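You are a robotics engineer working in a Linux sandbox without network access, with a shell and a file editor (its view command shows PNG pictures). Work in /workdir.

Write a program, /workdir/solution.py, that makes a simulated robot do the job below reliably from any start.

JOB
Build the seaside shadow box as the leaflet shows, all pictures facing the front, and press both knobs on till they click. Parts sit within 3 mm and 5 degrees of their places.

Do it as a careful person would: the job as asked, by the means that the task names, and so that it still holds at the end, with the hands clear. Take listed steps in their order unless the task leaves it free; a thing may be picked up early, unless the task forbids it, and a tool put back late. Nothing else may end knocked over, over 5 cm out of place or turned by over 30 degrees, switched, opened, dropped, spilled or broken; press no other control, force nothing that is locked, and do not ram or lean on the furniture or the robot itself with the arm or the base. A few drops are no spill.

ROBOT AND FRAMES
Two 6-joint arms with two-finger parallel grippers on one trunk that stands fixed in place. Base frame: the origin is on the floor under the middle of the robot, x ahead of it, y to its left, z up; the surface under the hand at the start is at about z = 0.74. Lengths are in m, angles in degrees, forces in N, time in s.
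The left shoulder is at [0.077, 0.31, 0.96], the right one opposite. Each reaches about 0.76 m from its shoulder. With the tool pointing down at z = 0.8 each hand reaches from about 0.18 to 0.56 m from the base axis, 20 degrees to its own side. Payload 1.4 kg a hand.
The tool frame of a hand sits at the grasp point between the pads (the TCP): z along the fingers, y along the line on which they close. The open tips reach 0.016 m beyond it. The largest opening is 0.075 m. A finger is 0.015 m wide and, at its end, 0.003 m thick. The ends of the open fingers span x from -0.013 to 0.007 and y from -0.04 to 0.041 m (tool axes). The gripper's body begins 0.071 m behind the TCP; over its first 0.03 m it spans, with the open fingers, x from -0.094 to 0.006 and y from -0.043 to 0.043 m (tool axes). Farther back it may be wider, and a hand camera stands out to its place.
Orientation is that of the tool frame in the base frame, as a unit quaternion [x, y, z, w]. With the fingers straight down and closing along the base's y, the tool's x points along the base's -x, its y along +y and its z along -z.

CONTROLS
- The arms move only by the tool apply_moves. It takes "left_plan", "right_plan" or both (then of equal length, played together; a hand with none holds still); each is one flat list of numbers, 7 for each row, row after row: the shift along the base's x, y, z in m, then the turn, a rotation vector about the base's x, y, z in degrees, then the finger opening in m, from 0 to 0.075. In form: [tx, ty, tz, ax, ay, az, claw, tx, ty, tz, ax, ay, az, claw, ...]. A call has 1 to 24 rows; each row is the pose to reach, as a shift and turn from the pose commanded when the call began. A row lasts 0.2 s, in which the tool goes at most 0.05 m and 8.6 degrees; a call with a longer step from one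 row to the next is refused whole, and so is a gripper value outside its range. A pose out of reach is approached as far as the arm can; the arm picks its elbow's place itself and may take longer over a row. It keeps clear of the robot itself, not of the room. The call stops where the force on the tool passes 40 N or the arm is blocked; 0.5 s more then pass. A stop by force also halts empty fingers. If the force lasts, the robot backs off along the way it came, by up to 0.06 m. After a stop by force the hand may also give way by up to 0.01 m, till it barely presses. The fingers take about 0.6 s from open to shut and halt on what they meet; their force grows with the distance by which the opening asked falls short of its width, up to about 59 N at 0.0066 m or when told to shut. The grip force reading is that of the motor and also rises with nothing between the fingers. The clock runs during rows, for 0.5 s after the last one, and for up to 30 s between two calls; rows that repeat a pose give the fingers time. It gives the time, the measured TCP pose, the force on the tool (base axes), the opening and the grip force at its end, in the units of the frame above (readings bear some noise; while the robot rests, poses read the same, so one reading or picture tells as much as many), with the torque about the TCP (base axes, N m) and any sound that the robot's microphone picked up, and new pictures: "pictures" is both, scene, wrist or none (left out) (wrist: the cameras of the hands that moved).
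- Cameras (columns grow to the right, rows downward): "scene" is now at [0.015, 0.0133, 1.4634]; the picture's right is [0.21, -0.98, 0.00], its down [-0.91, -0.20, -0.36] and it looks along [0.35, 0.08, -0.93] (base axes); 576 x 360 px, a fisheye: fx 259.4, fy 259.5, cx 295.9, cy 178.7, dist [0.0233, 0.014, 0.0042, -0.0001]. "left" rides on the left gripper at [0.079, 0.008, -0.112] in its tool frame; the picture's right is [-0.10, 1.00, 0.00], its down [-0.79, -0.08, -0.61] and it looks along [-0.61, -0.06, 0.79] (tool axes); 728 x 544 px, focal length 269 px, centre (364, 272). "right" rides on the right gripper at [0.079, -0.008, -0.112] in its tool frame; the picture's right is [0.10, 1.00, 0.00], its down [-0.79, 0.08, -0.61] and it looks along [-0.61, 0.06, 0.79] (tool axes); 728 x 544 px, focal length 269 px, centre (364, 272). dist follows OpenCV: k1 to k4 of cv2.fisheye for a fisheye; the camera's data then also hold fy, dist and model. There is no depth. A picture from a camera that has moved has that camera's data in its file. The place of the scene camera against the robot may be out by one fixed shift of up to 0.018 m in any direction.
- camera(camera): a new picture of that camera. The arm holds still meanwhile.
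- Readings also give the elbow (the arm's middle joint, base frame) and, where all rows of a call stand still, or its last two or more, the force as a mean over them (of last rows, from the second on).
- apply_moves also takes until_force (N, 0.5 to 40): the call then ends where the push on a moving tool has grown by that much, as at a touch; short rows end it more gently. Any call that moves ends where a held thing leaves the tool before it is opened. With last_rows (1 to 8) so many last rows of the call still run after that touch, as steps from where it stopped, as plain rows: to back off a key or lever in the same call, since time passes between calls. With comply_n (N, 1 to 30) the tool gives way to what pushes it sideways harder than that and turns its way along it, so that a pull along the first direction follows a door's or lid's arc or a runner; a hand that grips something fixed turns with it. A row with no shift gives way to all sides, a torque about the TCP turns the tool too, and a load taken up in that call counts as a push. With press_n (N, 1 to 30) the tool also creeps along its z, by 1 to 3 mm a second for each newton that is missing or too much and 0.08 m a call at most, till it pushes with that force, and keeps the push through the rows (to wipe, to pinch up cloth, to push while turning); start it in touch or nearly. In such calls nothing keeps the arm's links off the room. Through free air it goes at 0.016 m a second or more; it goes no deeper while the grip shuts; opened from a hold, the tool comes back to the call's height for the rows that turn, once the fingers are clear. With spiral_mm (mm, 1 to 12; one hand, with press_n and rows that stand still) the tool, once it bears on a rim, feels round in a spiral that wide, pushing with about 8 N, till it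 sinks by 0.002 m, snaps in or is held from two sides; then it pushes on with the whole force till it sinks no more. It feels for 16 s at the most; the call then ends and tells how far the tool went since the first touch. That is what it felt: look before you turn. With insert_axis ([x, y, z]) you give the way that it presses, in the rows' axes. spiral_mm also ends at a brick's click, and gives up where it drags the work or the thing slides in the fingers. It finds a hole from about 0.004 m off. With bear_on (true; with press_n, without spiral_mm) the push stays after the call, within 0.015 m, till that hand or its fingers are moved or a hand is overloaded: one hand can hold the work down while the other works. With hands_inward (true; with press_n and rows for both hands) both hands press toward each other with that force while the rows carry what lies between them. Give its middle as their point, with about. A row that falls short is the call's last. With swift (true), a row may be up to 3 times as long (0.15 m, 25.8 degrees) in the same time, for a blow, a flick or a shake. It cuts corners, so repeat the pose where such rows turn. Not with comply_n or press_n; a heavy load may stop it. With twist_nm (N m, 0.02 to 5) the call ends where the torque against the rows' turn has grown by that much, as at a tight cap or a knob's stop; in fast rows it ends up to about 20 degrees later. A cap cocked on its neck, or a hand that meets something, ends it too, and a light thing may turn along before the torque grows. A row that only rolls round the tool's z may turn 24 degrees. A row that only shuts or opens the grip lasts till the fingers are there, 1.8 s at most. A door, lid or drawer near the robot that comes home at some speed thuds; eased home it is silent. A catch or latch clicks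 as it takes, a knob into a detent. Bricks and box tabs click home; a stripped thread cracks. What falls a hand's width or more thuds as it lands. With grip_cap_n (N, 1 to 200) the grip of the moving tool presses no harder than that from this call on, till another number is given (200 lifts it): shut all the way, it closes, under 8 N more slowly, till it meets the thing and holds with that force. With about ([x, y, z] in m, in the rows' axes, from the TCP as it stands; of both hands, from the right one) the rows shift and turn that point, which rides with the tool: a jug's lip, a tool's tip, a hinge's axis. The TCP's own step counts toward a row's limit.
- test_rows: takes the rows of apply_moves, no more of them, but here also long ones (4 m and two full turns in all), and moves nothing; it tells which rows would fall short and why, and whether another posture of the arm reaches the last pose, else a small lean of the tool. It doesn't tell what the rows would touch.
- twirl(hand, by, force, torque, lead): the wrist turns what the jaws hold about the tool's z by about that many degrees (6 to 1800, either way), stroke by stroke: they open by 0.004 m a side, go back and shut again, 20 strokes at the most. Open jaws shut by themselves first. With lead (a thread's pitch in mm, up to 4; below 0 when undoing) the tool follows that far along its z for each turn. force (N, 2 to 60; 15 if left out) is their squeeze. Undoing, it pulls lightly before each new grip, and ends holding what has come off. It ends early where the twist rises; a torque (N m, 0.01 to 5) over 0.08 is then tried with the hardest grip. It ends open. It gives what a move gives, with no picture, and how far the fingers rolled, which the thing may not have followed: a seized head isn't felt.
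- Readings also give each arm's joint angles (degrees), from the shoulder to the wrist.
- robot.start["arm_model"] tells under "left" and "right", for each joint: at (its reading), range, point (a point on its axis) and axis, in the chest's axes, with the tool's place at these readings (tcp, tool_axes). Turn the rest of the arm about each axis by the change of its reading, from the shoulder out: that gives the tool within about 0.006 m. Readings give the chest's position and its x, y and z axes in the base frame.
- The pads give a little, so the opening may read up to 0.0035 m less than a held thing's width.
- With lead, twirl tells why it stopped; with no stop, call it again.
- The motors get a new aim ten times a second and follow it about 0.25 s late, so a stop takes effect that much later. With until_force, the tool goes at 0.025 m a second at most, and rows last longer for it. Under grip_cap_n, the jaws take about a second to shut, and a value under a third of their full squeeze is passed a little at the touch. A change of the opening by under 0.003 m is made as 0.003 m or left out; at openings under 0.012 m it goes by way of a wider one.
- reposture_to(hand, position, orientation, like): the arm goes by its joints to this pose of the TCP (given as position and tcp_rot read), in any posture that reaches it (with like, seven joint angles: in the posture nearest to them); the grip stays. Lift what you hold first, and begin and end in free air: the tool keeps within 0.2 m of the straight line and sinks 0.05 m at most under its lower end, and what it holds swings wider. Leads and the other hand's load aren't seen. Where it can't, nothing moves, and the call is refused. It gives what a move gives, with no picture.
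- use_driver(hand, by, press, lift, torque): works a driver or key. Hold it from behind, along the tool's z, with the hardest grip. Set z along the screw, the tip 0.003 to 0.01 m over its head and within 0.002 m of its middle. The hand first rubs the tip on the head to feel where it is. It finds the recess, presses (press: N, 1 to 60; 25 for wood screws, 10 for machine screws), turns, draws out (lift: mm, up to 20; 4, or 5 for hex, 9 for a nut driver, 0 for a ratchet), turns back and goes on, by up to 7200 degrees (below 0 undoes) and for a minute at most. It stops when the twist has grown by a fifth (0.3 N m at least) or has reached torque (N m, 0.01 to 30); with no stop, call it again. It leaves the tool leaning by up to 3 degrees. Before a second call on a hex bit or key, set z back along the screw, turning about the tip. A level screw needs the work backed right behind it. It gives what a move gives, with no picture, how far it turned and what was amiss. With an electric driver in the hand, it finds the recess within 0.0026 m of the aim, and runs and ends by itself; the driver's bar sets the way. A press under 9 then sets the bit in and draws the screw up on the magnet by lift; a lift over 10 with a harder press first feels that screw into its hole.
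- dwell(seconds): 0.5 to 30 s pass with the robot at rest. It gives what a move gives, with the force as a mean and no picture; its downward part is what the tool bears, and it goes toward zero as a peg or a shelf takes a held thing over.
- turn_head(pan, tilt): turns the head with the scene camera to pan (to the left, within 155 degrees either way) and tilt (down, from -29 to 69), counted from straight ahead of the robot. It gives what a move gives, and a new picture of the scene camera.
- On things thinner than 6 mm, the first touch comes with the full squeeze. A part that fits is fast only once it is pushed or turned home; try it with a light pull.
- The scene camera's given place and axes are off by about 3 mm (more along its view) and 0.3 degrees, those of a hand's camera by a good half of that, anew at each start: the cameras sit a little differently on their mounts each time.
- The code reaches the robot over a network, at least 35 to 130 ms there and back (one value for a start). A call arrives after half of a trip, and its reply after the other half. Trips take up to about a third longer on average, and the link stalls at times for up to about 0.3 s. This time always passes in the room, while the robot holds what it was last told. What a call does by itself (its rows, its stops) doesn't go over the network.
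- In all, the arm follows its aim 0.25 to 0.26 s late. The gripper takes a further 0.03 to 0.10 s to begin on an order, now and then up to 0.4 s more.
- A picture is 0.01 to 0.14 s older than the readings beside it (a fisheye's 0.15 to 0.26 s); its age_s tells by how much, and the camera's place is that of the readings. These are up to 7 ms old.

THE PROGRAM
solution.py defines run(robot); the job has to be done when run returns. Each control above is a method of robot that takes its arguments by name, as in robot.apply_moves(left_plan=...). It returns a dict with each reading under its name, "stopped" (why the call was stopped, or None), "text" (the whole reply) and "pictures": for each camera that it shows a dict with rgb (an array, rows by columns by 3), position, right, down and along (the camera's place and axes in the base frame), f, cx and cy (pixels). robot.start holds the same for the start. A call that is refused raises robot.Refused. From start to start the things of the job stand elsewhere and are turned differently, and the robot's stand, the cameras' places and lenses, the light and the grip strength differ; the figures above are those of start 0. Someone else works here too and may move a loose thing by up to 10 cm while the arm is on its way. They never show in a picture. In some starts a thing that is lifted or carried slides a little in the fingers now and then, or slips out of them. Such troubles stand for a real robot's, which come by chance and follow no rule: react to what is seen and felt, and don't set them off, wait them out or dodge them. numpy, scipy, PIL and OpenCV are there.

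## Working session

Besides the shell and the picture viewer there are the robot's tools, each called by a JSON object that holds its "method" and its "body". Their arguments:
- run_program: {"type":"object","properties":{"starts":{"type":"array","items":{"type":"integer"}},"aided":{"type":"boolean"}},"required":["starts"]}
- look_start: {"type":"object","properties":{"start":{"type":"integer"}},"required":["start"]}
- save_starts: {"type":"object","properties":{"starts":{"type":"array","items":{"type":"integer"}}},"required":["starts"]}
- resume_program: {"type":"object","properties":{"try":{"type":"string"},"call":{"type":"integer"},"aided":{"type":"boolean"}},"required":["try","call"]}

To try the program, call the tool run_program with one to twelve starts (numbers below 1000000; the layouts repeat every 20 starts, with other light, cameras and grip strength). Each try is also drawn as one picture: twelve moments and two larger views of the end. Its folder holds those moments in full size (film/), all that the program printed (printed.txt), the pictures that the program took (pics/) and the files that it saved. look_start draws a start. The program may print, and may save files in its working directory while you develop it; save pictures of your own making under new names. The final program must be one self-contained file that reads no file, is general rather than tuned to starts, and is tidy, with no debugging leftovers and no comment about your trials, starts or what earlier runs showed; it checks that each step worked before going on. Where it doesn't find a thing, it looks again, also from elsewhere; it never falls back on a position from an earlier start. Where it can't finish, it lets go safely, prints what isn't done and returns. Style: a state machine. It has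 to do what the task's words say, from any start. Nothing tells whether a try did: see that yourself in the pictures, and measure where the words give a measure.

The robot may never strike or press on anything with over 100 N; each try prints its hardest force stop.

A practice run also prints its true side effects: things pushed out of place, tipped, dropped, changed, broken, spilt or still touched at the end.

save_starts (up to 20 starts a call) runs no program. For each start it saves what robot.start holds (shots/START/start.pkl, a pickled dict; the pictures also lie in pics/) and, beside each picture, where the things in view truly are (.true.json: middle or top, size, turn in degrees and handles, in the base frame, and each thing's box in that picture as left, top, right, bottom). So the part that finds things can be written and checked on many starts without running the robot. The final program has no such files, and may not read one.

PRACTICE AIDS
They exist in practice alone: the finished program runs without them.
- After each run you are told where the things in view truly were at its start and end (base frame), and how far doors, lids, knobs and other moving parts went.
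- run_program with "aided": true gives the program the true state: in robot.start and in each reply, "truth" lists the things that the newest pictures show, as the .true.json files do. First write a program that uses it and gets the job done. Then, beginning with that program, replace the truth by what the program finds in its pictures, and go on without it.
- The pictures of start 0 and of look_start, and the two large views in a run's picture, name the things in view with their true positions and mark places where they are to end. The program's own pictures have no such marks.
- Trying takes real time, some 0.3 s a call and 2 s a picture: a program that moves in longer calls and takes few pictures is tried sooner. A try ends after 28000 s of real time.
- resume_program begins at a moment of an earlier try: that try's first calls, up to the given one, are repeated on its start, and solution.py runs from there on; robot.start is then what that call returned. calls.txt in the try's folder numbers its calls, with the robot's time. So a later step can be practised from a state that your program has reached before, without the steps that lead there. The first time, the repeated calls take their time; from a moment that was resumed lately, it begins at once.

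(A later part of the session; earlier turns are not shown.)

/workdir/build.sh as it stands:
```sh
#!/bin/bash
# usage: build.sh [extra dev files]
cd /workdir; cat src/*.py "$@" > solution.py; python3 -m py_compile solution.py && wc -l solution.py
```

View /workdir/runs/040_start104/film.png

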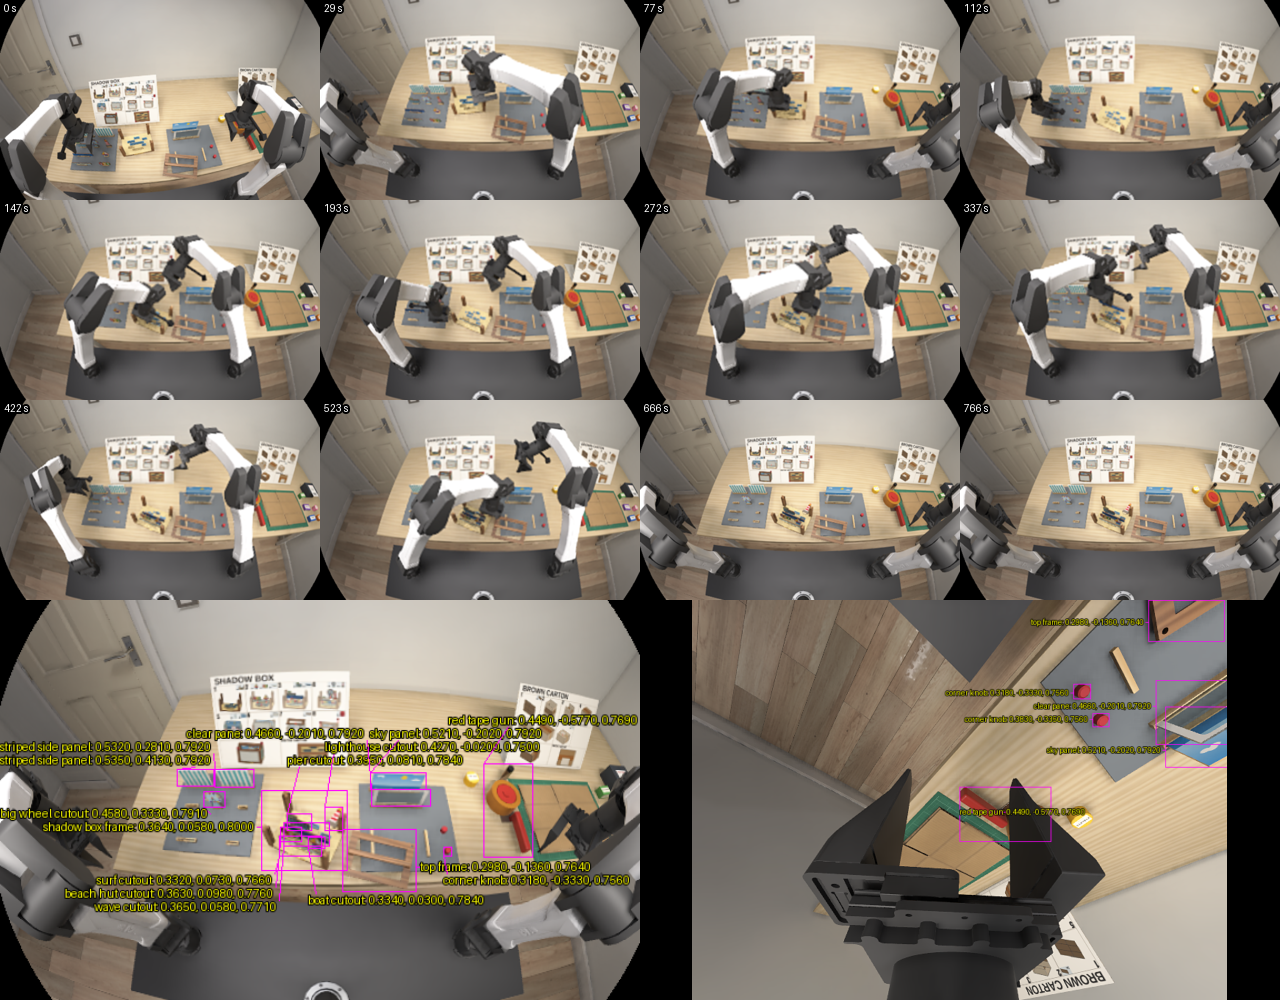

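```bash
cd /workdir/runs/040_start104 && ls; ls pics | grep png | wc -l; ls pics | grep png | tr '\n' ' '; echo; sed -n 225,330p calls.txt | cut -c1-220
```

```text
calls.txt
film
film.png
pics
printed.txt
solution.py
114
000_left.png 000_right.png 000_scene.png 004_scene.png 007_right.png 008_right.png 012_right.png 018_left.png 019_left.png 022_left.png 025_left.png 027_left.png 047_left.png 054_left.png 056_left.png 065_left.png 069_right.png 073_right.png 074_left.png 086_right.png 087_left.png 089_left.png 094_right.png 095_left.png 100_left.png 102_left.png 112_left.png 114_right.png 117_right.png 118_left.png 130_right.png 131_left.png 133_left.png 137_right.png 138_left.png 140_left.png 142_left.png 151_left.png 152_right.png 156_right.png 157_left.png 165_right.png 166_left.png 168_left.png 172_left.png 175_right.png 176_left.png 182_left.png 184_left.png 189_left.png 191_right.png 193_right.png 194_left.png 208_right.png 209_left.png 213_right.png 214_left.png 226_right.png 227_left.png 229_left.png 232_right.png 233_left.png 237_left.png 239_left.png 246_left.png 247_right.png 251_right.png 252_left.png 259_right.png 260_left.png 262_left.png 267_left.png 269_right.png 270_left.png 273_left.png 275_left.png 283_left.png 285_right.png 288_right.png 289_left.png 293_right.png 294_left.png 300_right.png 301_left.png 304_right.png 305_left.png 313_right.png 314_left.png 317_left.png 324_left.png 326_right.png 327_left.png 328_right.png 329_left.png 337_scene.png 340_left.png 342_left.png 345_left.png 351_scene.png 354_left.png 356_left.png 362_left.png 369_scene.png 372_left.png 374_left.png 379_left.png 385_scene.png 388_left.png 390_left.png 394_left.png 400_scene.png 403_left.png 405_left.png 410_left.png 
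225 467.2 s apply_moves
226 467.9 s apply_moves
227 469.7 s apply_moves
228 471.0 s apply_moves
229 472.6 s apply_moves
230 473.3 s apply_moves
231 478.4 s apply_moves
232 479.1 s apply_moves
233 480.2 s apply_moves
234 485.9 s apply_moves
235 490.0 s apply_moves
236 490.7 s apply_moves
237 493.5 s apply_moves
238 494.2 s apply_moves
239 495.5 s apply_moves
240 496.4 s apply_moves
241 498.0 s apply_moves
242 500.3 s apply_moves
243 505.8 s apply_moves
244 507.2 s apply_moves
245 507.9 s apply_moves
246 514.0 s apply_moves
247 514.8 s apply_moves
248 516.3 s apply_moves
249 520.7 s apply_moves
250 521.4 s apply_moves
251 522.8 s apply_moves
252 524.1 s apply_moves
253 525.0 s apply_moves
254 525.8 s apply_moves
255 527.1 s apply_moves
256 528.4 s apply_moves
257 529.4 s apply_moves
258 533.9 s apply_moves
259 534.9 s apply_moves
260 536.1 s apply_moves
261 536.9 s apply_moves
262 538.2 s apply_moves
263 540.1 s apply_moves
264 541.0 s apply_moves
265 541.8 s apply_moves
266 543.1 s apply_moves
267 544.4 s apply_moves
268 545.4 s apply_moves
269 549.9 s apply_moves
270 550.9 s apply_moves
271 552.4 s apply_moves
272 553.6 s apply_moves
273 554.3 s apply_moves
274 555.6 s apply_moves
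275 557.0 s apply_moves
276 557.9 s apply_moves
277 558.7 s apply_moves
278 560.4 s apply_moves
279 561.3 s apply_moves
280 562.3 s apply_moves
281 563.2 s apply_moves
282 564.6 s apply_moves
283 566.1 s apply_moves
284 566.9 s apply_moves
285 572.6 s apply_moves
286 573.4 s apply_moves
287 575.1 s apply_moves
288 576.7 s apply_moves
289 577.8 s apply_moves
290 579.5 s apply_moves
291 580.9 s apply_moves
292 586.0 s apply_moves
293 590.2 s apply_moves
294 595.3 s apply_moves
295 598.8 s apply_moves
296 599.9 s turn_head
297 605.6 s apply_moves
298 608.2 s apply_moves
299 608.9 s apply_moves
300 611.8 s apply_moves
301 612.5 s apply_moves
302 614.4 s apply_moves
303 615.9 s apply_moves
304 616.7 s apply_moves
305 618.3 s apply_moves
306 621.7 s apply_moves
307 623.0 s apply_moves
308 628.2 s apply_moves
309 630.9 s apply_moves
310 632.0 s turn_head
311 637.7 s apply_moves
312 640.2 s apply_moves
313 641.0 s apply_moves
314 643.8 s apply_moves
315 644.5 s apply_moves
316 645.7 s apply_moves
317 646.7 s apply_moves
318 647.7 s apply_moves
319 649.2 s apply_moves
320 650.8 s apply_moves
321 651.5 s apply_moves
322 653.2 s apply_moves
323 656.1 s apply_moves
324 657.5 s apply_moves
325 662.6 s apply_moves
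326 665.4 s apply_moves
327 666.5 s turn_head
328 672.2 s apply_moves
329 674.8 s apply_moves
330 675.5 s apply_moves
```

```bash
cd /workdir/runs/040_start104/pics && python3 -c "
import cv2, numpy as np
def sheet(names,out,crop=None):
    ims=[]
    for n in names:
        im=cv2.imread(n+'.png')
        if crop: im=im[crop[0]:crop[1],crop[2]:crop[3]]
        im=cv2.resize(im,(520,400),interpolation=cv2.INTER_CUBIC)
        cv2.putText(im,n,(5,20),0,0.7,(0,255,255),2); ims.append(im)
    while len(ims)%3: ims.append(ims[0]*0)
    cv2.imwrite(out,np.vstack([np.hstack(ims[i:i+3]) for i in range(0,len(ims),3)]))
sheet(['285_right','288_right','293_right','300_right','304_right','313_right','326_right','328_right'],'/tmp/r.png')
sheet(['283_left','289_left','294_left','301_left','305_left','314_left','317_left','324_left','327_left'],'/tmp/l.png')
"
```

```text
(no output)
```

View /tmp/r.png

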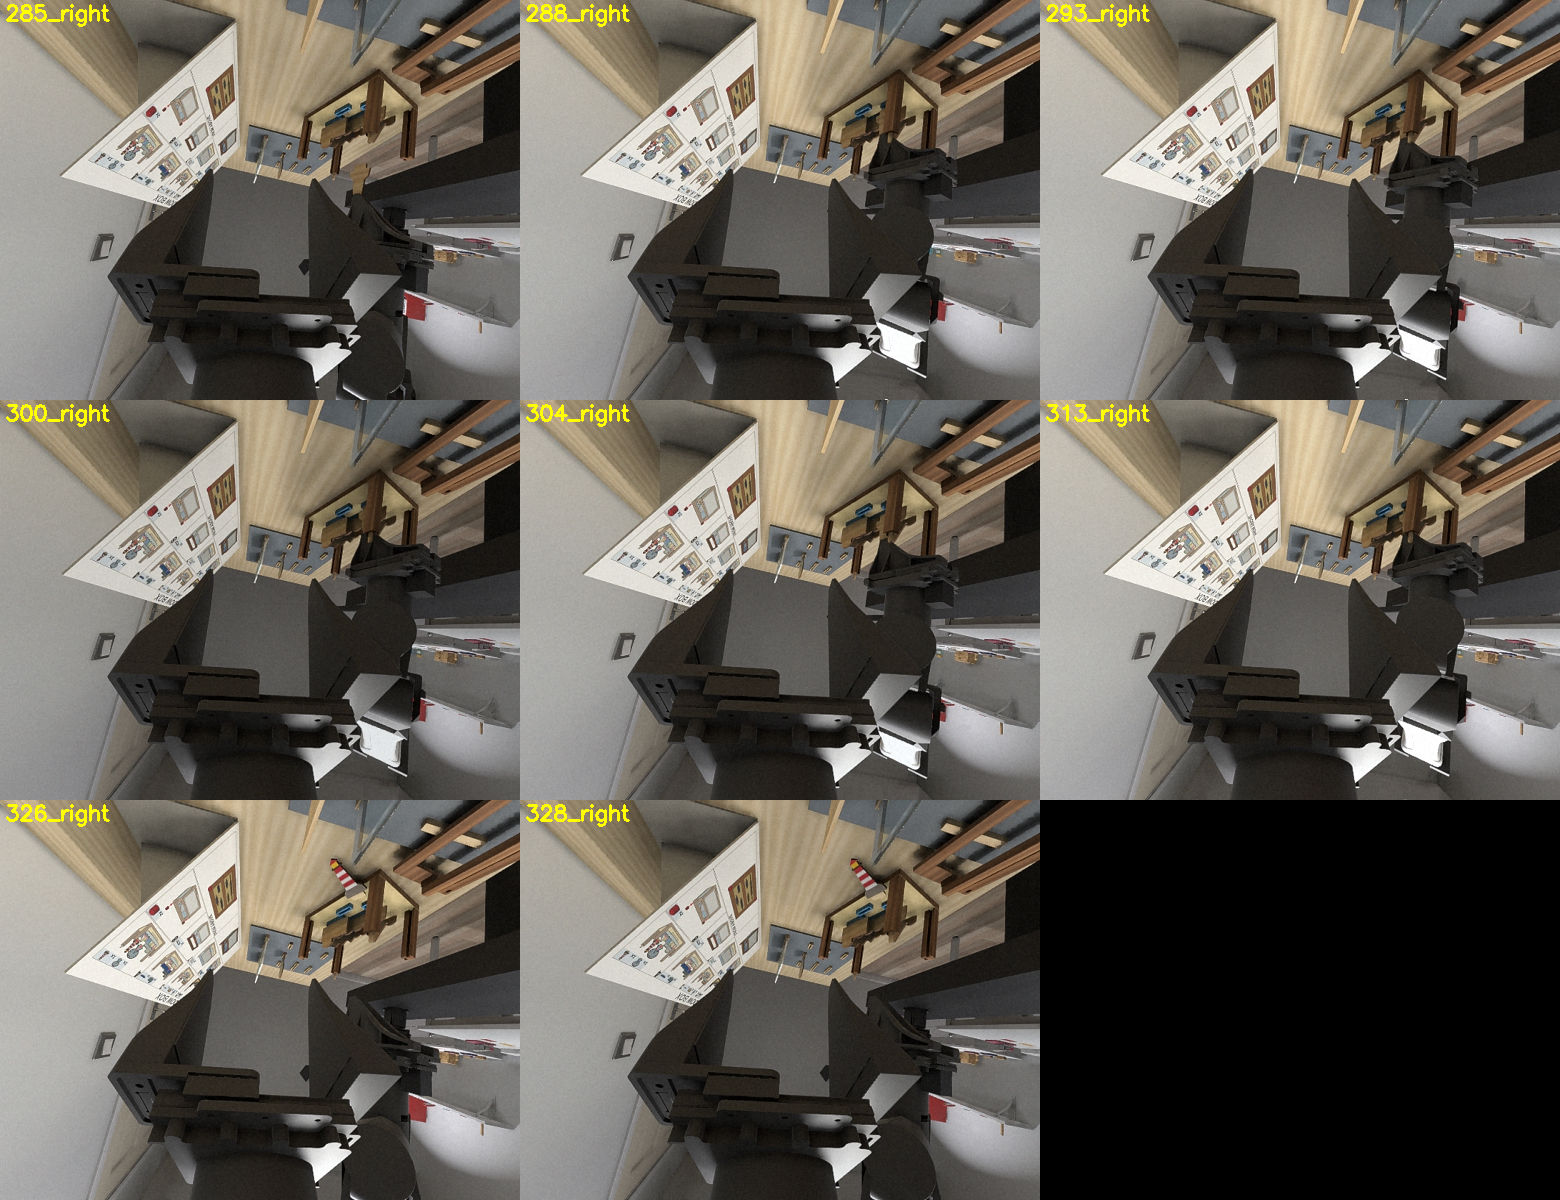

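View /tmp/l.png

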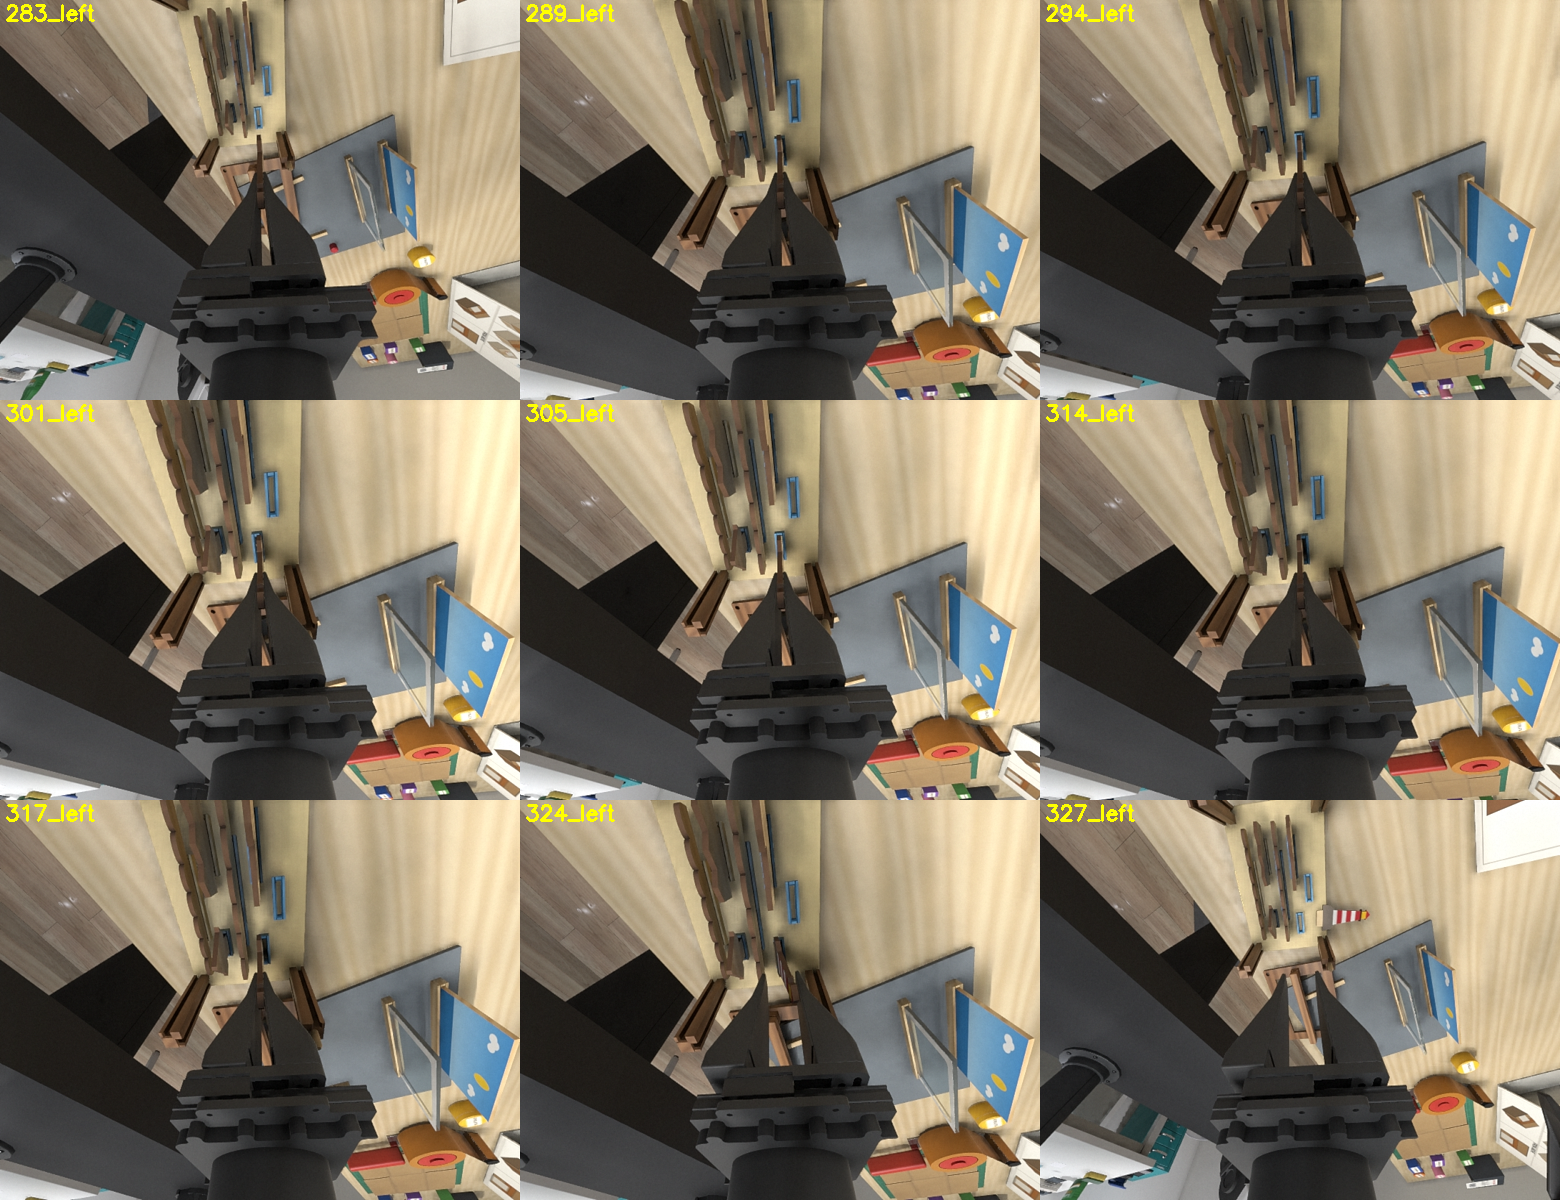

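```bash
cd /workdir/runs/040_start104/pics && python3 -c "
import cv2, numpy as np
def sheet(names,out,crop=None):
    ims=[]
    for n in names:
        im=cv2.imread(n+'.png')
        if crop: im=im[crop[0]:crop[1],crop[2]:crop[3]]
        im=np.clip((im/255.)**0.7*255,0,255).astype(np.uint8)
        im=cv2.resize(im,(400,500),interpolation=cv2.INTER_CUBIC)
        cv2.putText(im,n,(5,20),0,0.7,(0,255,255),2); ims.append(im)
    while len(ims)%4: ims.append(ims[0]*0)
    cv2.imwrite(out,np.vstack([np.hstack(ims[i:i+4]) for i in range(0,len(ims),4)]))
sheet(['283_left','289_left','294_left','301_left','305_left','314_left','317_left','324_left'],'/tmp/l.png',(150,275,315,415))
"; cd /workdir; cat dev/dbg.py; cat dev/mkres.py
```

```text
# ---- development logging (not part of the final program) ----
import pickle, time, traceback
np.set_printoptions(precision=1, suppress=True, linewidth=200)
LOG = open("log.txt", "w"); SNAPS = []; CALLS = [0]; TRUTH = {}; T0 = time.time(); STATES = []
def log(*a):
    LOG.write("%4d %4.0f " % (CALLS[0], time.time() - T0) + " ".join(str(x) for x in a) + "\n"); LOG.flush()
def f3(v, k=1000, n=1): return "(" + " ".join("%.*f" % (n, x * k) for x in v) + ")"
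def f6(s): return f3(s[:3]) + f3(np.degrees(s[3:]), 1)
TNAME = {"box": "shadow box frame", "surf": "surf cutout", "beach huts": "beach hut cutout", "boat": "boat cutout", "wave": "wave cutout", "pier": "pier cutout", "lighthouse": "lighthouse cutout", "big wheel": "big wheel cutout", "left side panel": "striped side panel", "right side panel": "striped side panel", "sky": "sky panel", "pane": "clear pane", "front knob": "corner knob", "back knob": "corner knob"}
def vs_truth(thing):
    c = [t for t in TRUTH.get("now", []) if t["name"] == TNAME.get(thing.name, thing.name)]
    if not c: return ""
    k = thing.mesh.packed().corners; p = apply(thing.pose(), (k.min(0) + k.max(0)) / 2)
    t = min(c, key=lambda t: np.linalg.norm(p - t["centre"]))
    return "err" + f3(p - t["centre"], 1000, 0) + " y%.1f t%.0f/%d" % (wrap(heading(thing.pose()) - t["yaw"], 180), tilt(thing.pose()), t["tilt"])
class Spy:
    def __init__(s, robot): s.r = robot; s.start = robot.start; s.Refused = robot.Refused
    def __getattr__(s, name):
        f = getattr(s.r, name)
        def call(**k):
            rep = f(**k); CALLS[0] += 1
            if "left_contact_force" in rep: TRUTH["reply"] = {k: v for k, v in rep.items() if k != "pictures"}
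            if rep.get("pictures") and "truth" in rep: TRUTH["now"] = rep["truth"]
            extra = [l for l in rep.get("text", "").split("\n") if not l.startswith(("left_", "right_", "time", "chest", "head", "left joints", "right joints", "stops so", "taken"))]
            if any(extra): log("   TEXT", extra)
            if rep.get("pictures"): TRUTH["shot"] = {c: {k: v for k, v in p.items() if k != "rgb"} for c, p in rep["pictures"].items()}
            return rep
        return call
def snapshot(job):
    b = job.belief; idx = {id(t): i for i, t in enumerate(b.things)}
    return dict(spread=b.spread.copy(), things=[{k: (idx.get(id(v)) if k == "parent" else v) for k, v in vars(t).items() if k in ("parent", "local", "offsets", "reading", "angles", "places", "slopes")} for t in b.things],
                unknown=[idx[id(t)] for t in job.kit.unknown], eyes=[a.side for a in job.eyes], borrowed={idx[id(t)]: v for t, v in job.borrowed.items()}, holders={idx[id(p)]: p.holder for p in job.kit.parts}, fitting=job.fitting and (job.fitting.arm.side, idx[id(job.fitting.part)], idx[id(job.fitting.base)], job.fitting.seat, job.fitting.entry, job.fitting.hover), todo=[idx[id(t)] for t in job.todo], homes={idx[id(t)]: v for t, v in job.plan.homes.items()},
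                arms={s: {k: v for k, v in vars(a).items() if k in ("mount", "command", "opening", "width", "sag", "friction", "clicks")} for s, a in job.arms.items()},
                job={k: v for k, v in vars(job).items() if isinstance(v, (int, float, tuple, np.ndarray, str)) or v is None}, mover=idx.get(id(job.mover)), part=idx.get(id(job.part)), pinched=[idx[id(t)] for t in job.pinched], call=CALLS[0])
def unsnap(job, s):
    b = job.belief; b.spread = s["spread"].copy()
    for t, v in zip(b.things, s["things"]):
        vars(t).update(v); t.parent = None if v["parent"] is None else b.things[v["parent"]]
    job.eyes = [job.arms[k] for k in s["eyes"]]; job.borrowed = {b.things[i]: v for i, v in s["borrowed"].items()}
    for i, v in s["holders"].items(): b.things[i].holder = v
    f = s["fitting"]
    job.kit.unknown[:] = [b.things[i] for i in s["unknown"]]; job.todo = [b.things[i] for i in s["todo"]]
    job.plan.homes = {b.things[i]: v for i, v in s["homes"].items()}
    for k, a in job.arms.items(): vars(a).update(s["arms"][k])
    vars(job).update(s["job"]); job.mover = None if s["mover"] is None else b.things[s["mover"]]
    job.part = None if s.get("part") is None else b.things[s["part"]]; job.pinched = [b.things[i] for i in s.get("pinched", [])]
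    job.fitting = f and Fitting(job.arms[f[0]], b.things[f[1]], b.things[f[2]], *f[3:])
def wrap_method(cls, name, after=None, before=None):
    f = getattr(cls, name)
    def g(self, *a, **k):
        c = before(self, *a, **k) if before else None
        r = f(self, *a, **k)
        if after: after(self, r, c, *a, **k)
        return r
    g.__name__ = name; setattr(cls, name, g)
JOB = []
def post_snap(job, view, c, *a):
    s = snapshot(job); s.update(shot=TRUTH.get("shot"), steps=[], truth=TRUTH.get("now")); SNAPS.append(s)
wrap_method(Crew, "snap", post_snap); wrap_method(Crew, "overview", post_snap)
def relative(view, t): return inverse(view.camera.parent.pose()) @ t.pose() if view.camera.parent else t.pose()
def who(view): return "look#%d%s" % (len(SNAPS) - 1, list(SNAPS[-1]["shot"])[0][0].upper())
STUDIES = []
wrap_method(Crew, "study", lambda j, m, c, *a, **k: STUDIES.append(m))
def pre_locate(job, view, anchor, without=None):
    STUDIES.clear(); SNAPS[-1]["steps"].append(("locate", anchor.name, without and without.name)); return relative(view, anchor), view.doubt(anchor)
def post_locate(job, r, c, view, t, without=None):
    m = STUDIES[-1]
    log("  " + who(view), t.name, "" if r else "LOST", "/".join("%d:%.2f:%.2f" % (x[t].count, x[t].share, overall(x)) for x in STUDIES), "d%.1f" % c[1], f6(step_of(inverse(c[0]) @ relative(view, t))), vs_truth(t),
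        "BAD:" + ",".join("%s %d:%.2f" % (o.name, x.count, x.share) for o, x in m.items() if x.missing) if any(x.missing for x in m.values()) else "")
wrap_method(Crew, "locate", post_locate, pre_locate)
def pre_spot(job, view, t):
    SNAPS[-1]["steps"].append(("spot", t.name)); return relative(view, t), view.doubt(t)
def state_of(j):
    f = j.fitting
    return f6(step_of(inverse(f.base.pose() @ f.seat) @ f.part.pose())) if f and j.todo and f.part is j.todo[0] else ""
def post_spot(job, m, c, view, t):
    log("    spot", t.name, "%d:%.2f d%.1f" % (m.count, m.share, c[1]), f6(step_of(inverse(c[0]) @ relative(view, t))), vs_truth(t), "=>", state_of(job))
wrap_method(Crew, "spot", post_spot, pre_spot)
wrap_method(Kit, "seek", lambda s, r, c, view, thing, *a: log("  seek", thing.name, r, f3(thing.pose()[:3, 3], 1, 3), "%.0f" % heading(thing.pose()), vs_truth(thing)))
def post_settle(a, r, c, goal, point, *x, **k): log("  settle", CALLS[0] - c[0], c[1], "->", f6(a.error(goal, point)[0]))
wrap_method(Arm, "settle", post_settle, lambda a, goal, point, *x, **k: (CALLS[0], f6(a.error(goal, point)[0])))
def forces(a):
    r = TRUTH["reply"]; return "F" + f3(r.get(a.side + "_mean force", r[a.side + "_contact_force"]), 1) + " T" + f3(r[a.side + "_wrist_torque"], 1, 2)
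wrap_method(Arm, "jaws", lambda a, r, c, *x, **k: log("  jaws %.1f" % (a.width * 1000), f6(step_of(inverse(c) @ a.pose())), forces(a)), lambda a, *x, **k: a.pose())
wrap_method(Arm, "push", lambda a, r, c, g, p, *x: log("   push", x, state_of(JOB[0]), forces(a)))
wrap_method(Arm, "relax", lambda a, r, c: log("   relax", state_of(JOB[0]), forces(a)))
wrap_method(Arm, "glide", lambda a, r, c, poses, **k: log("  glide", f6(a.error(poses[-1], (0, 0, 0))[0]), "w%.1f" % (a.width * 1000), forces(a)))
wrap_method(Arm, "step_to", lambda a, r, c, *x, **k: k.get("free") is False and log("   down", state_of(JOB[0]), forces(a)))
DRIVES = []
wrap_method(Arm, "drive", lambda a, r, c, path, **k: DRIVES.append(dict(side=a.side, start=c[0], goal=path[-1], n=len(path), end=a.joints.angles, cmd=a.chain.solve(a.command)[0], sag=c[1], friction=c[2], free=k.get("free", True))), lambda a, *x, **k: (a.joints.angles, a.sag, a.friction))
wrap_method(Crew, "find_fingers", lambda j, r, c, a, v: log("  fingers", r, f6(step_of(inverse(a.mount) @ a.camera.local))))
wrap_method(Crew, "reach", lambda j, r, c, a, goal, *x: log("  reach", a.side, f3(goal[:3, 3], 1, 3), *([f6(a.error(goal, (0, 0, 0))[0]), "q", f3(a.joints.angles, 1, 0), "off", f3(a.joints.offsets, 1), "w%.1f" % (a.width * 1000)] if r else ["NO WAY"])))
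wrap_method(Fitting, "lower", lambda f, r, c, o: log("  lowered", o, "h%.1f" % (f.height() * 1000)))
def pre_lean(job, view, t):
    SNAPS[-1]["steps"].append(("fit_lean", t.name))
wrap_method(Crew, "fit_lean", lambda j, r, c, v, t: log("    lean", t.name, f6(step_of(inverse(t.seat) @ t.local)), vs_truth(t)), pre_lean)
wrap_method(Arm, "__init__", lambda a, r, c, *x: setattr(a, "mount", a.camera.local))
wrap_method(Arm, "tow", lambda a, r, c, track, held, sole: log("  towed", f6(step_of(inverse(track[-1]) @ a.pose() @ inverse(held)))))
def pre_state(name):
    def f(j):
        s = snapshot(j); s["state"] = name; STATES.append(s); p = j.todo[0] if j.todo else None; x = ""
        if name == "pick": x = "x%.0f lean%.0f yaw%.0f" % (apply(j.grip, PINCH)[0] * 1000, np.degrees(np.arcsin(j.grip[2, 0])), heading(j.grip))
        if name == "drag": x = "%s %s %.0f -> %s %.0f" % (j.mover.name, f3(j.mover.pose()[:2, 3], 1, 3), heading(j.mover.pose()), f3(j.goal[:2, 3], 1, 3), heading(j.goal))
        if name == "insert": x = "in hand " + f6(step_of(shift(*-PINCH) @ p.local @ j.grip @ shift(*PINCH))) + " eyes %d" % len(j.eyes)
        if name == "pick": p = j.part
        if name not in ("choose", "prepare"): log("STATE", name, p.name if p else "", x)
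        if STOP_AT and (name, p.name if p else "") == STOP_AT: raise KeyboardInterrupt
    return f
STOP_AT = None; RESUME = None
for n in [n for n in "survey calibrate choose arrange prepare make_way drag pick carry put_back insert press poke release inspect review straighten tidy give_up recover".split() if hasattr(Job, n)]:
    wrap_method(Job, n, None, pre_state(n))
_init = Trouble.__init__
def _t(self, *a): _init(self, *a); log("TROUBLE", *a)
Trouble.__init__ = _t
def run(robot):
    spy = Spy(robot)
    if RESUME:
        spy.start = pickle.loads(__import__("base64").b64decode(RESUME))["start"]
        for p in spy.start["pictures"].values(): p["rgb"] = np.zeros((544, 728, 3), np.uint8)
    job = Job(spy); JOB.append(job)
    try:
        if RESUME:
            s = pickle.loads(__import__("base64").b64decode(RESUME)); unsnap(job, s); CALLS[0] = s["call"]
            job.survey = lambda: getattr(job, s["state"])
        job.run()
    except KeyboardInterrupt: pass
    except Exception: log(traceback.format_exc()); print(traceback.format_exc()[-600:])
    finally:
        log("END todo", [p.name for p in job.todo]); print("left:", len(job.todo), "real %.0f s" % (time.time() - T0))
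        pickle.dump(dict(drives=DRIVES, looks=SNAPS, states=STATES, start={k: v for k, v in spy.start.items() if k != "pictures"}), open("snaps.pkl", "wb"))
"""usage: mkres.py RUN CALL [STATE] : writes /tmp/res.py that resumes from the state logged at that call"""
import sys,pickle,glob,base64,json
d=glob.glob(f'/workdir/runs/*{sys.argv[1]}')[-1];S=pickle.load(open(d+'/snaps.pkl','rb'))
s=[s for s in S['states'] if s['call']==int(sys.argv[2])];print([x['state'] for x in s]);s=s[-1]
if len(sys.argv)>3: s['state']=sys.argv[3]
s['start']=dict(S['start'],pictures={c:json.load(open(f'{d}/pics/000_{c}.json')) for c in('left','right')})
open('/tmp/res.py','w').write('RESUME = %r\n'%base64.b64encode(pickle.dumps(s)).decode())
```

View /tmp/l.png

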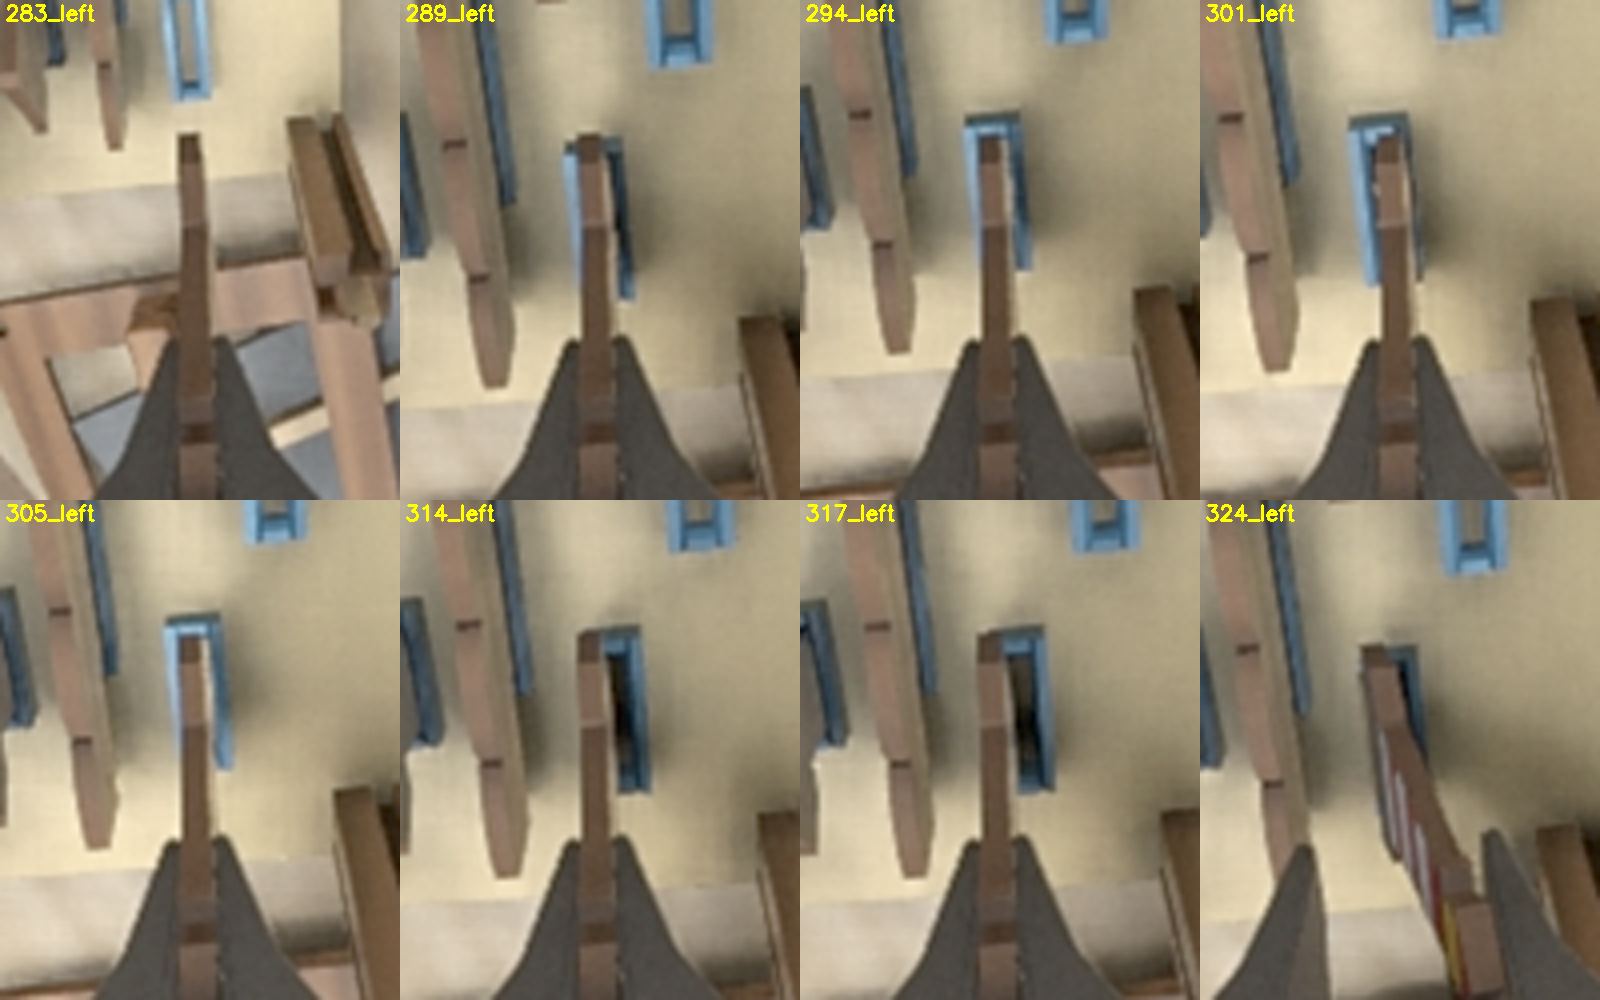

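```bash
cd /workdir && cp -r src src_040 && ./build.sh dev/dbg.py
```

```text
2887 solution.py
```

{"method": "run_program", "body": {"starts": [104,106,110], "aided": true}}

```text
start 104: the program ran to its end; ended at 1185 s after 578 calls; force stops 0; side effects: none; picture: runs/041_start104/film.png
truly, at the start (base frame, m): shadow box frame middle [0.462, 0.087, 0.8], turned -83.0 degrees; surf cutout middle [0.344, 0.413, 0.76], turned -91.0 degrees; beach hut cutout middle [0.341, 0.266, 0.77], turned -91.0 degrees; boat cutout middle [0.396, 0.265, 0.778], turned -91.0 degrees; wave cutout middle [0.399, 0.412, 0.765], turned -91.0 degrees; pier cutout middle [0.459, 0.423, 0.778], turned -91.0 degrees; lighthouse cutout middle [0.456, 0.253, 0.791], turned -91.0 degrees; big wheel cutout middle [0.458, 0.333, 0.791], turned -91.0 degrees; striped side panel middle [0.534, 0.413, 0.792], turned -91.0 degrees; striped side panel middle [0.531, 0.281, 0.792], turned -91.0 degrees; sky panel middle [0.521, -0.202, 0.792], turned -91.0 degrees; clear pane middle [0.466, -0.201, 0.792], turned -91.0 degrees; top frame middle [0.298, -0.136, 0.764], turned -105.0 degrees; corner knob middle [0.318, -0.333, 0.756], turned -91.0 degrees; corner knob middle [0.383, -0.335, 0.756], turned -91.0 degrees; cutout board middle [0.448, 0.349, 0.75], turned -91.0 degrees
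truly, at the end (base frame, m): shadow box frame middle [0.362, 0.06, 0.8], turned -121.0 degrees; surf cutout middle [0.331, 0.078, 0.766], turned -121.0 degrees; beach hut cutout middle [0.366, 0.1, 0.776], turned -120.0 degrees; boat cutout middle [0.328, 0.036, 0.784], turned -121.0 degrees; wave cutout middle [0.363, 0.059, 0.771], turned -121.0 degrees; pier cutout middle [0.395, 0.078, 0.784], turned -120.0 degrees; lighthouse cutout middle [0.356, 0.008, 0.797], turned -121.0 degrees; big wheel cutout middle [0.392, 0.038, 0.797], turned -121.0 degrees; striped side panel middle [0.32, -0.011, 0.798], turned 149.0 degrees; striped side panel middle [0.404, 0.131, 0.798], turned -31.0 degrees; sky panel middle [0.41, 0.031, 0.798], turned -120.0 degrees; clear pane middle [0.314, 0.088, 0.798], turned -121.0 degrees; top frame middle [0.362, 0.06, 0.858], turned -121.0 degrees; corner knob middle [0.356, 0.157, 0.859], turned 58.0 degrees; corner knob middle [0.368, -0.037, 0.859], turned 57.0 degrees; red tape gun middle [0.449, -0.577, 0.769], turned 0.0 degrees
The shadow box is built, and both knobs have clicked.
left: 0 real 995 s

start 106: the program ran to its end; ended at 1255 s after 641 calls; force stops 1, the hardest at 40 N; side effects: none; picture: runs/041_start106/film.png
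truly, at the start (base frame, m): shadow box frame middle [0.512, -0.172, 0.8], turned 32.0 degrees; surf cutout middle [0.377, 0.203, 0.76], turned -88.0 degrees; beach hut cutout middle [0.383, 0.056, 0.77], turned -88.0 degrees; boat cutout middle [0.438, 0.059, 0.778], turned -88.0 degrees; wave cutout middle [0.432, 0.205, 0.765], turned -88.0 degrees; pier cutout middle [0.491, 0.221, 0.778], turned -88.0 degrees; lighthouse cutout middle [0.498, 0.051, 0.791], turned -88.0 degrees; big wheel cutout middle [0.495, 0.131, 0.791], turned -88.0 degrees; striped side panel middle [0.567, 0.215, 0.792], turned -88.0 degrees; striped side panel middle [0.572, 0.083, 0.792], turned -88.0 degrees; sky panel middle [0.584, -0.405, 0.792], turned -88.0 degrees; clear pane middle [0.529, -0.407, 0.792], turned -88.0 degrees; top frame middle [0.38, -0.392, 0.766], turned -177.0 degrees; corner knob middle [0.395, -0.567, 0.756], turned 34.0 degrees; corner knob middle [0.437, -0.558, 0.756], turned 23.0 degrees; panel board middle [0.47, -0.439, 0.75], turned -88.0 degrees
truly, at the end (base frame, m): shadow box frame middle [0.383, -0.086, 0.8], turned -1.0 degrees; surf cutout middle [0.383, -0.122, 0.766], turned -1.0 degrees; beach hut cutout middle [0.347, -0.103, 0.776], turned -1.0 degrees; boat cutout middle [0.421, -0.104, 0.784], turned -1.0 degrees; wave cutout middle [0.383, -0.085, 0.771], turned -1.0 degrees; pier cutout middle [0.351, -0.067, 0.784], turned -1.0 degrees; lighthouse cutout middle [0.432, -0.066, 0.797], turned -1.0 degrees; big wheel cutout middle [0.388, -0.049, 0.797], turned -1.0 degrees; striped side panel middle [0.466, -0.088, 0.798], turned -91.0 degrees; striped side panel middle [0.301, -0.084, 0.798], turned -91.0 degrees; sky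 panel middle [0.385, -0.03, 0.798], turned -1.0 degrees; clear pane middle [0.382, -0.142, 0.798], turned -1.0 degrees; top frame middle [0.383, -0.086, 0.858], turned 179.0 degrees; corner knob middle [0.465, -0.033, 0.859], turned -87.0 degrees; corner knob middle [0.302, -0.139, 0.859], turned -68.0 degrees; panel board middle [0.47, -0.439, 0.75], turned -88.0 degrees
Trouble: the left arm was stopped: stopped in row 12 (left hand): the force on the tool passed its limit at 40 N (the readings are from after the stop); the commanded pose is now the measured one.
The shadow box is built, and both knobs have clicked.
left: 0 real 1026 s

start 110: the program ran to its end; ended at 1118 s after 562 calls; force stops 0; side effects: none; picture: runs/041_start110/film.png
truly, at the start (base frame, m): shadow box frame middle [0.469, -0.1, 0.8], turned 57.0 degrees; surf cutout middle [0.373, 0.266, 0.76], turned -89.0 degrees; beach hut cutout middle [0.375, 0.119, 0.77], turned -89.0 degrees; boat cutout middle [0.43, 0.12, 0.778], turned -89.0 degrees; wave cutout middle [0.428, 0.267, 0.765], turned -89.0 degrees; pier cutout middle [0.488, 0.28, 0.778], turned -89.0 degrees; lighthouse cutout middle [0.49, 0.11, 0.791], turned -89.0 degrees; big wheel cutout middle [0.489, 0.19, 0.791], turned -89.0 degrees; striped side panel middle [0.563, 0.272, 0.792], turned -89.0 degrees; striped side panel middle [0.565, 0.14, 0.792], turned -89.0 degrees; sky panel middle [0.576, -0.397, 0.792], turned -88.0 degrees; clear pane middle [0.521, -0.398, 0.792], turned -88.0 degrees; top frame middle [0.4, -0.326, 0.761], turned 77.0 degrees; corner knob middle [0.379, -0.537, 0.756], turned -88.0 degrees; corner knob middle [0.489, -0.516, 0.756], turned 39.0 degrees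; panel board middle [0.461, -0.43, 0.75], turned -88.0 degrees
truly, at the end (base frame, m): shadow box frame middle [0.367, -0.056, 0.8], turned -1.0 degrees; surf cutout middle [0.366, -0.092, 0.766], turned -1.0 degrees; beach hut cutout middle [0.33, -0.072, 0.776], turned -1.0 degrees; boat cutout middle [0.405, -0.074, 0.784], turned -1.0 degrees; wave cutout middle [0.367, -0.055, 0.771], turned -1.0 degrees; pier cutout middle [0.335, -0.036, 0.784], turned -1.0 degrees; lighthouse cutout middle [0.415, -0.036, 0.797], turned -1.0 degrees; big wheel cutout middle [0.372, -0.019, 0.797], turned -1.0 degrees; striped side panel middle [0.449, -0.058, 0.798], turned -91.0 degrees; striped side panel middle [0.284, -0.053, 0.798], turned -91.0 degrees; sky panel middle [0.368, 0.0, 0.798], turned -1.0 degrees; clear pane middle [0.366, -0.113, 0.798], turned -1.0 degrees; top frame middle [0.367, -0.055, 0.858], turned -1.0 degrees; corner knob middle [0.285, -0.108, 0.859], turned -51.0 degrees; panel board middle [0.461, -0.43, 0.75], turned -88.0 degrees
The shadow box is built, and both knobs have clicked.
left: 0 real 938 s
```

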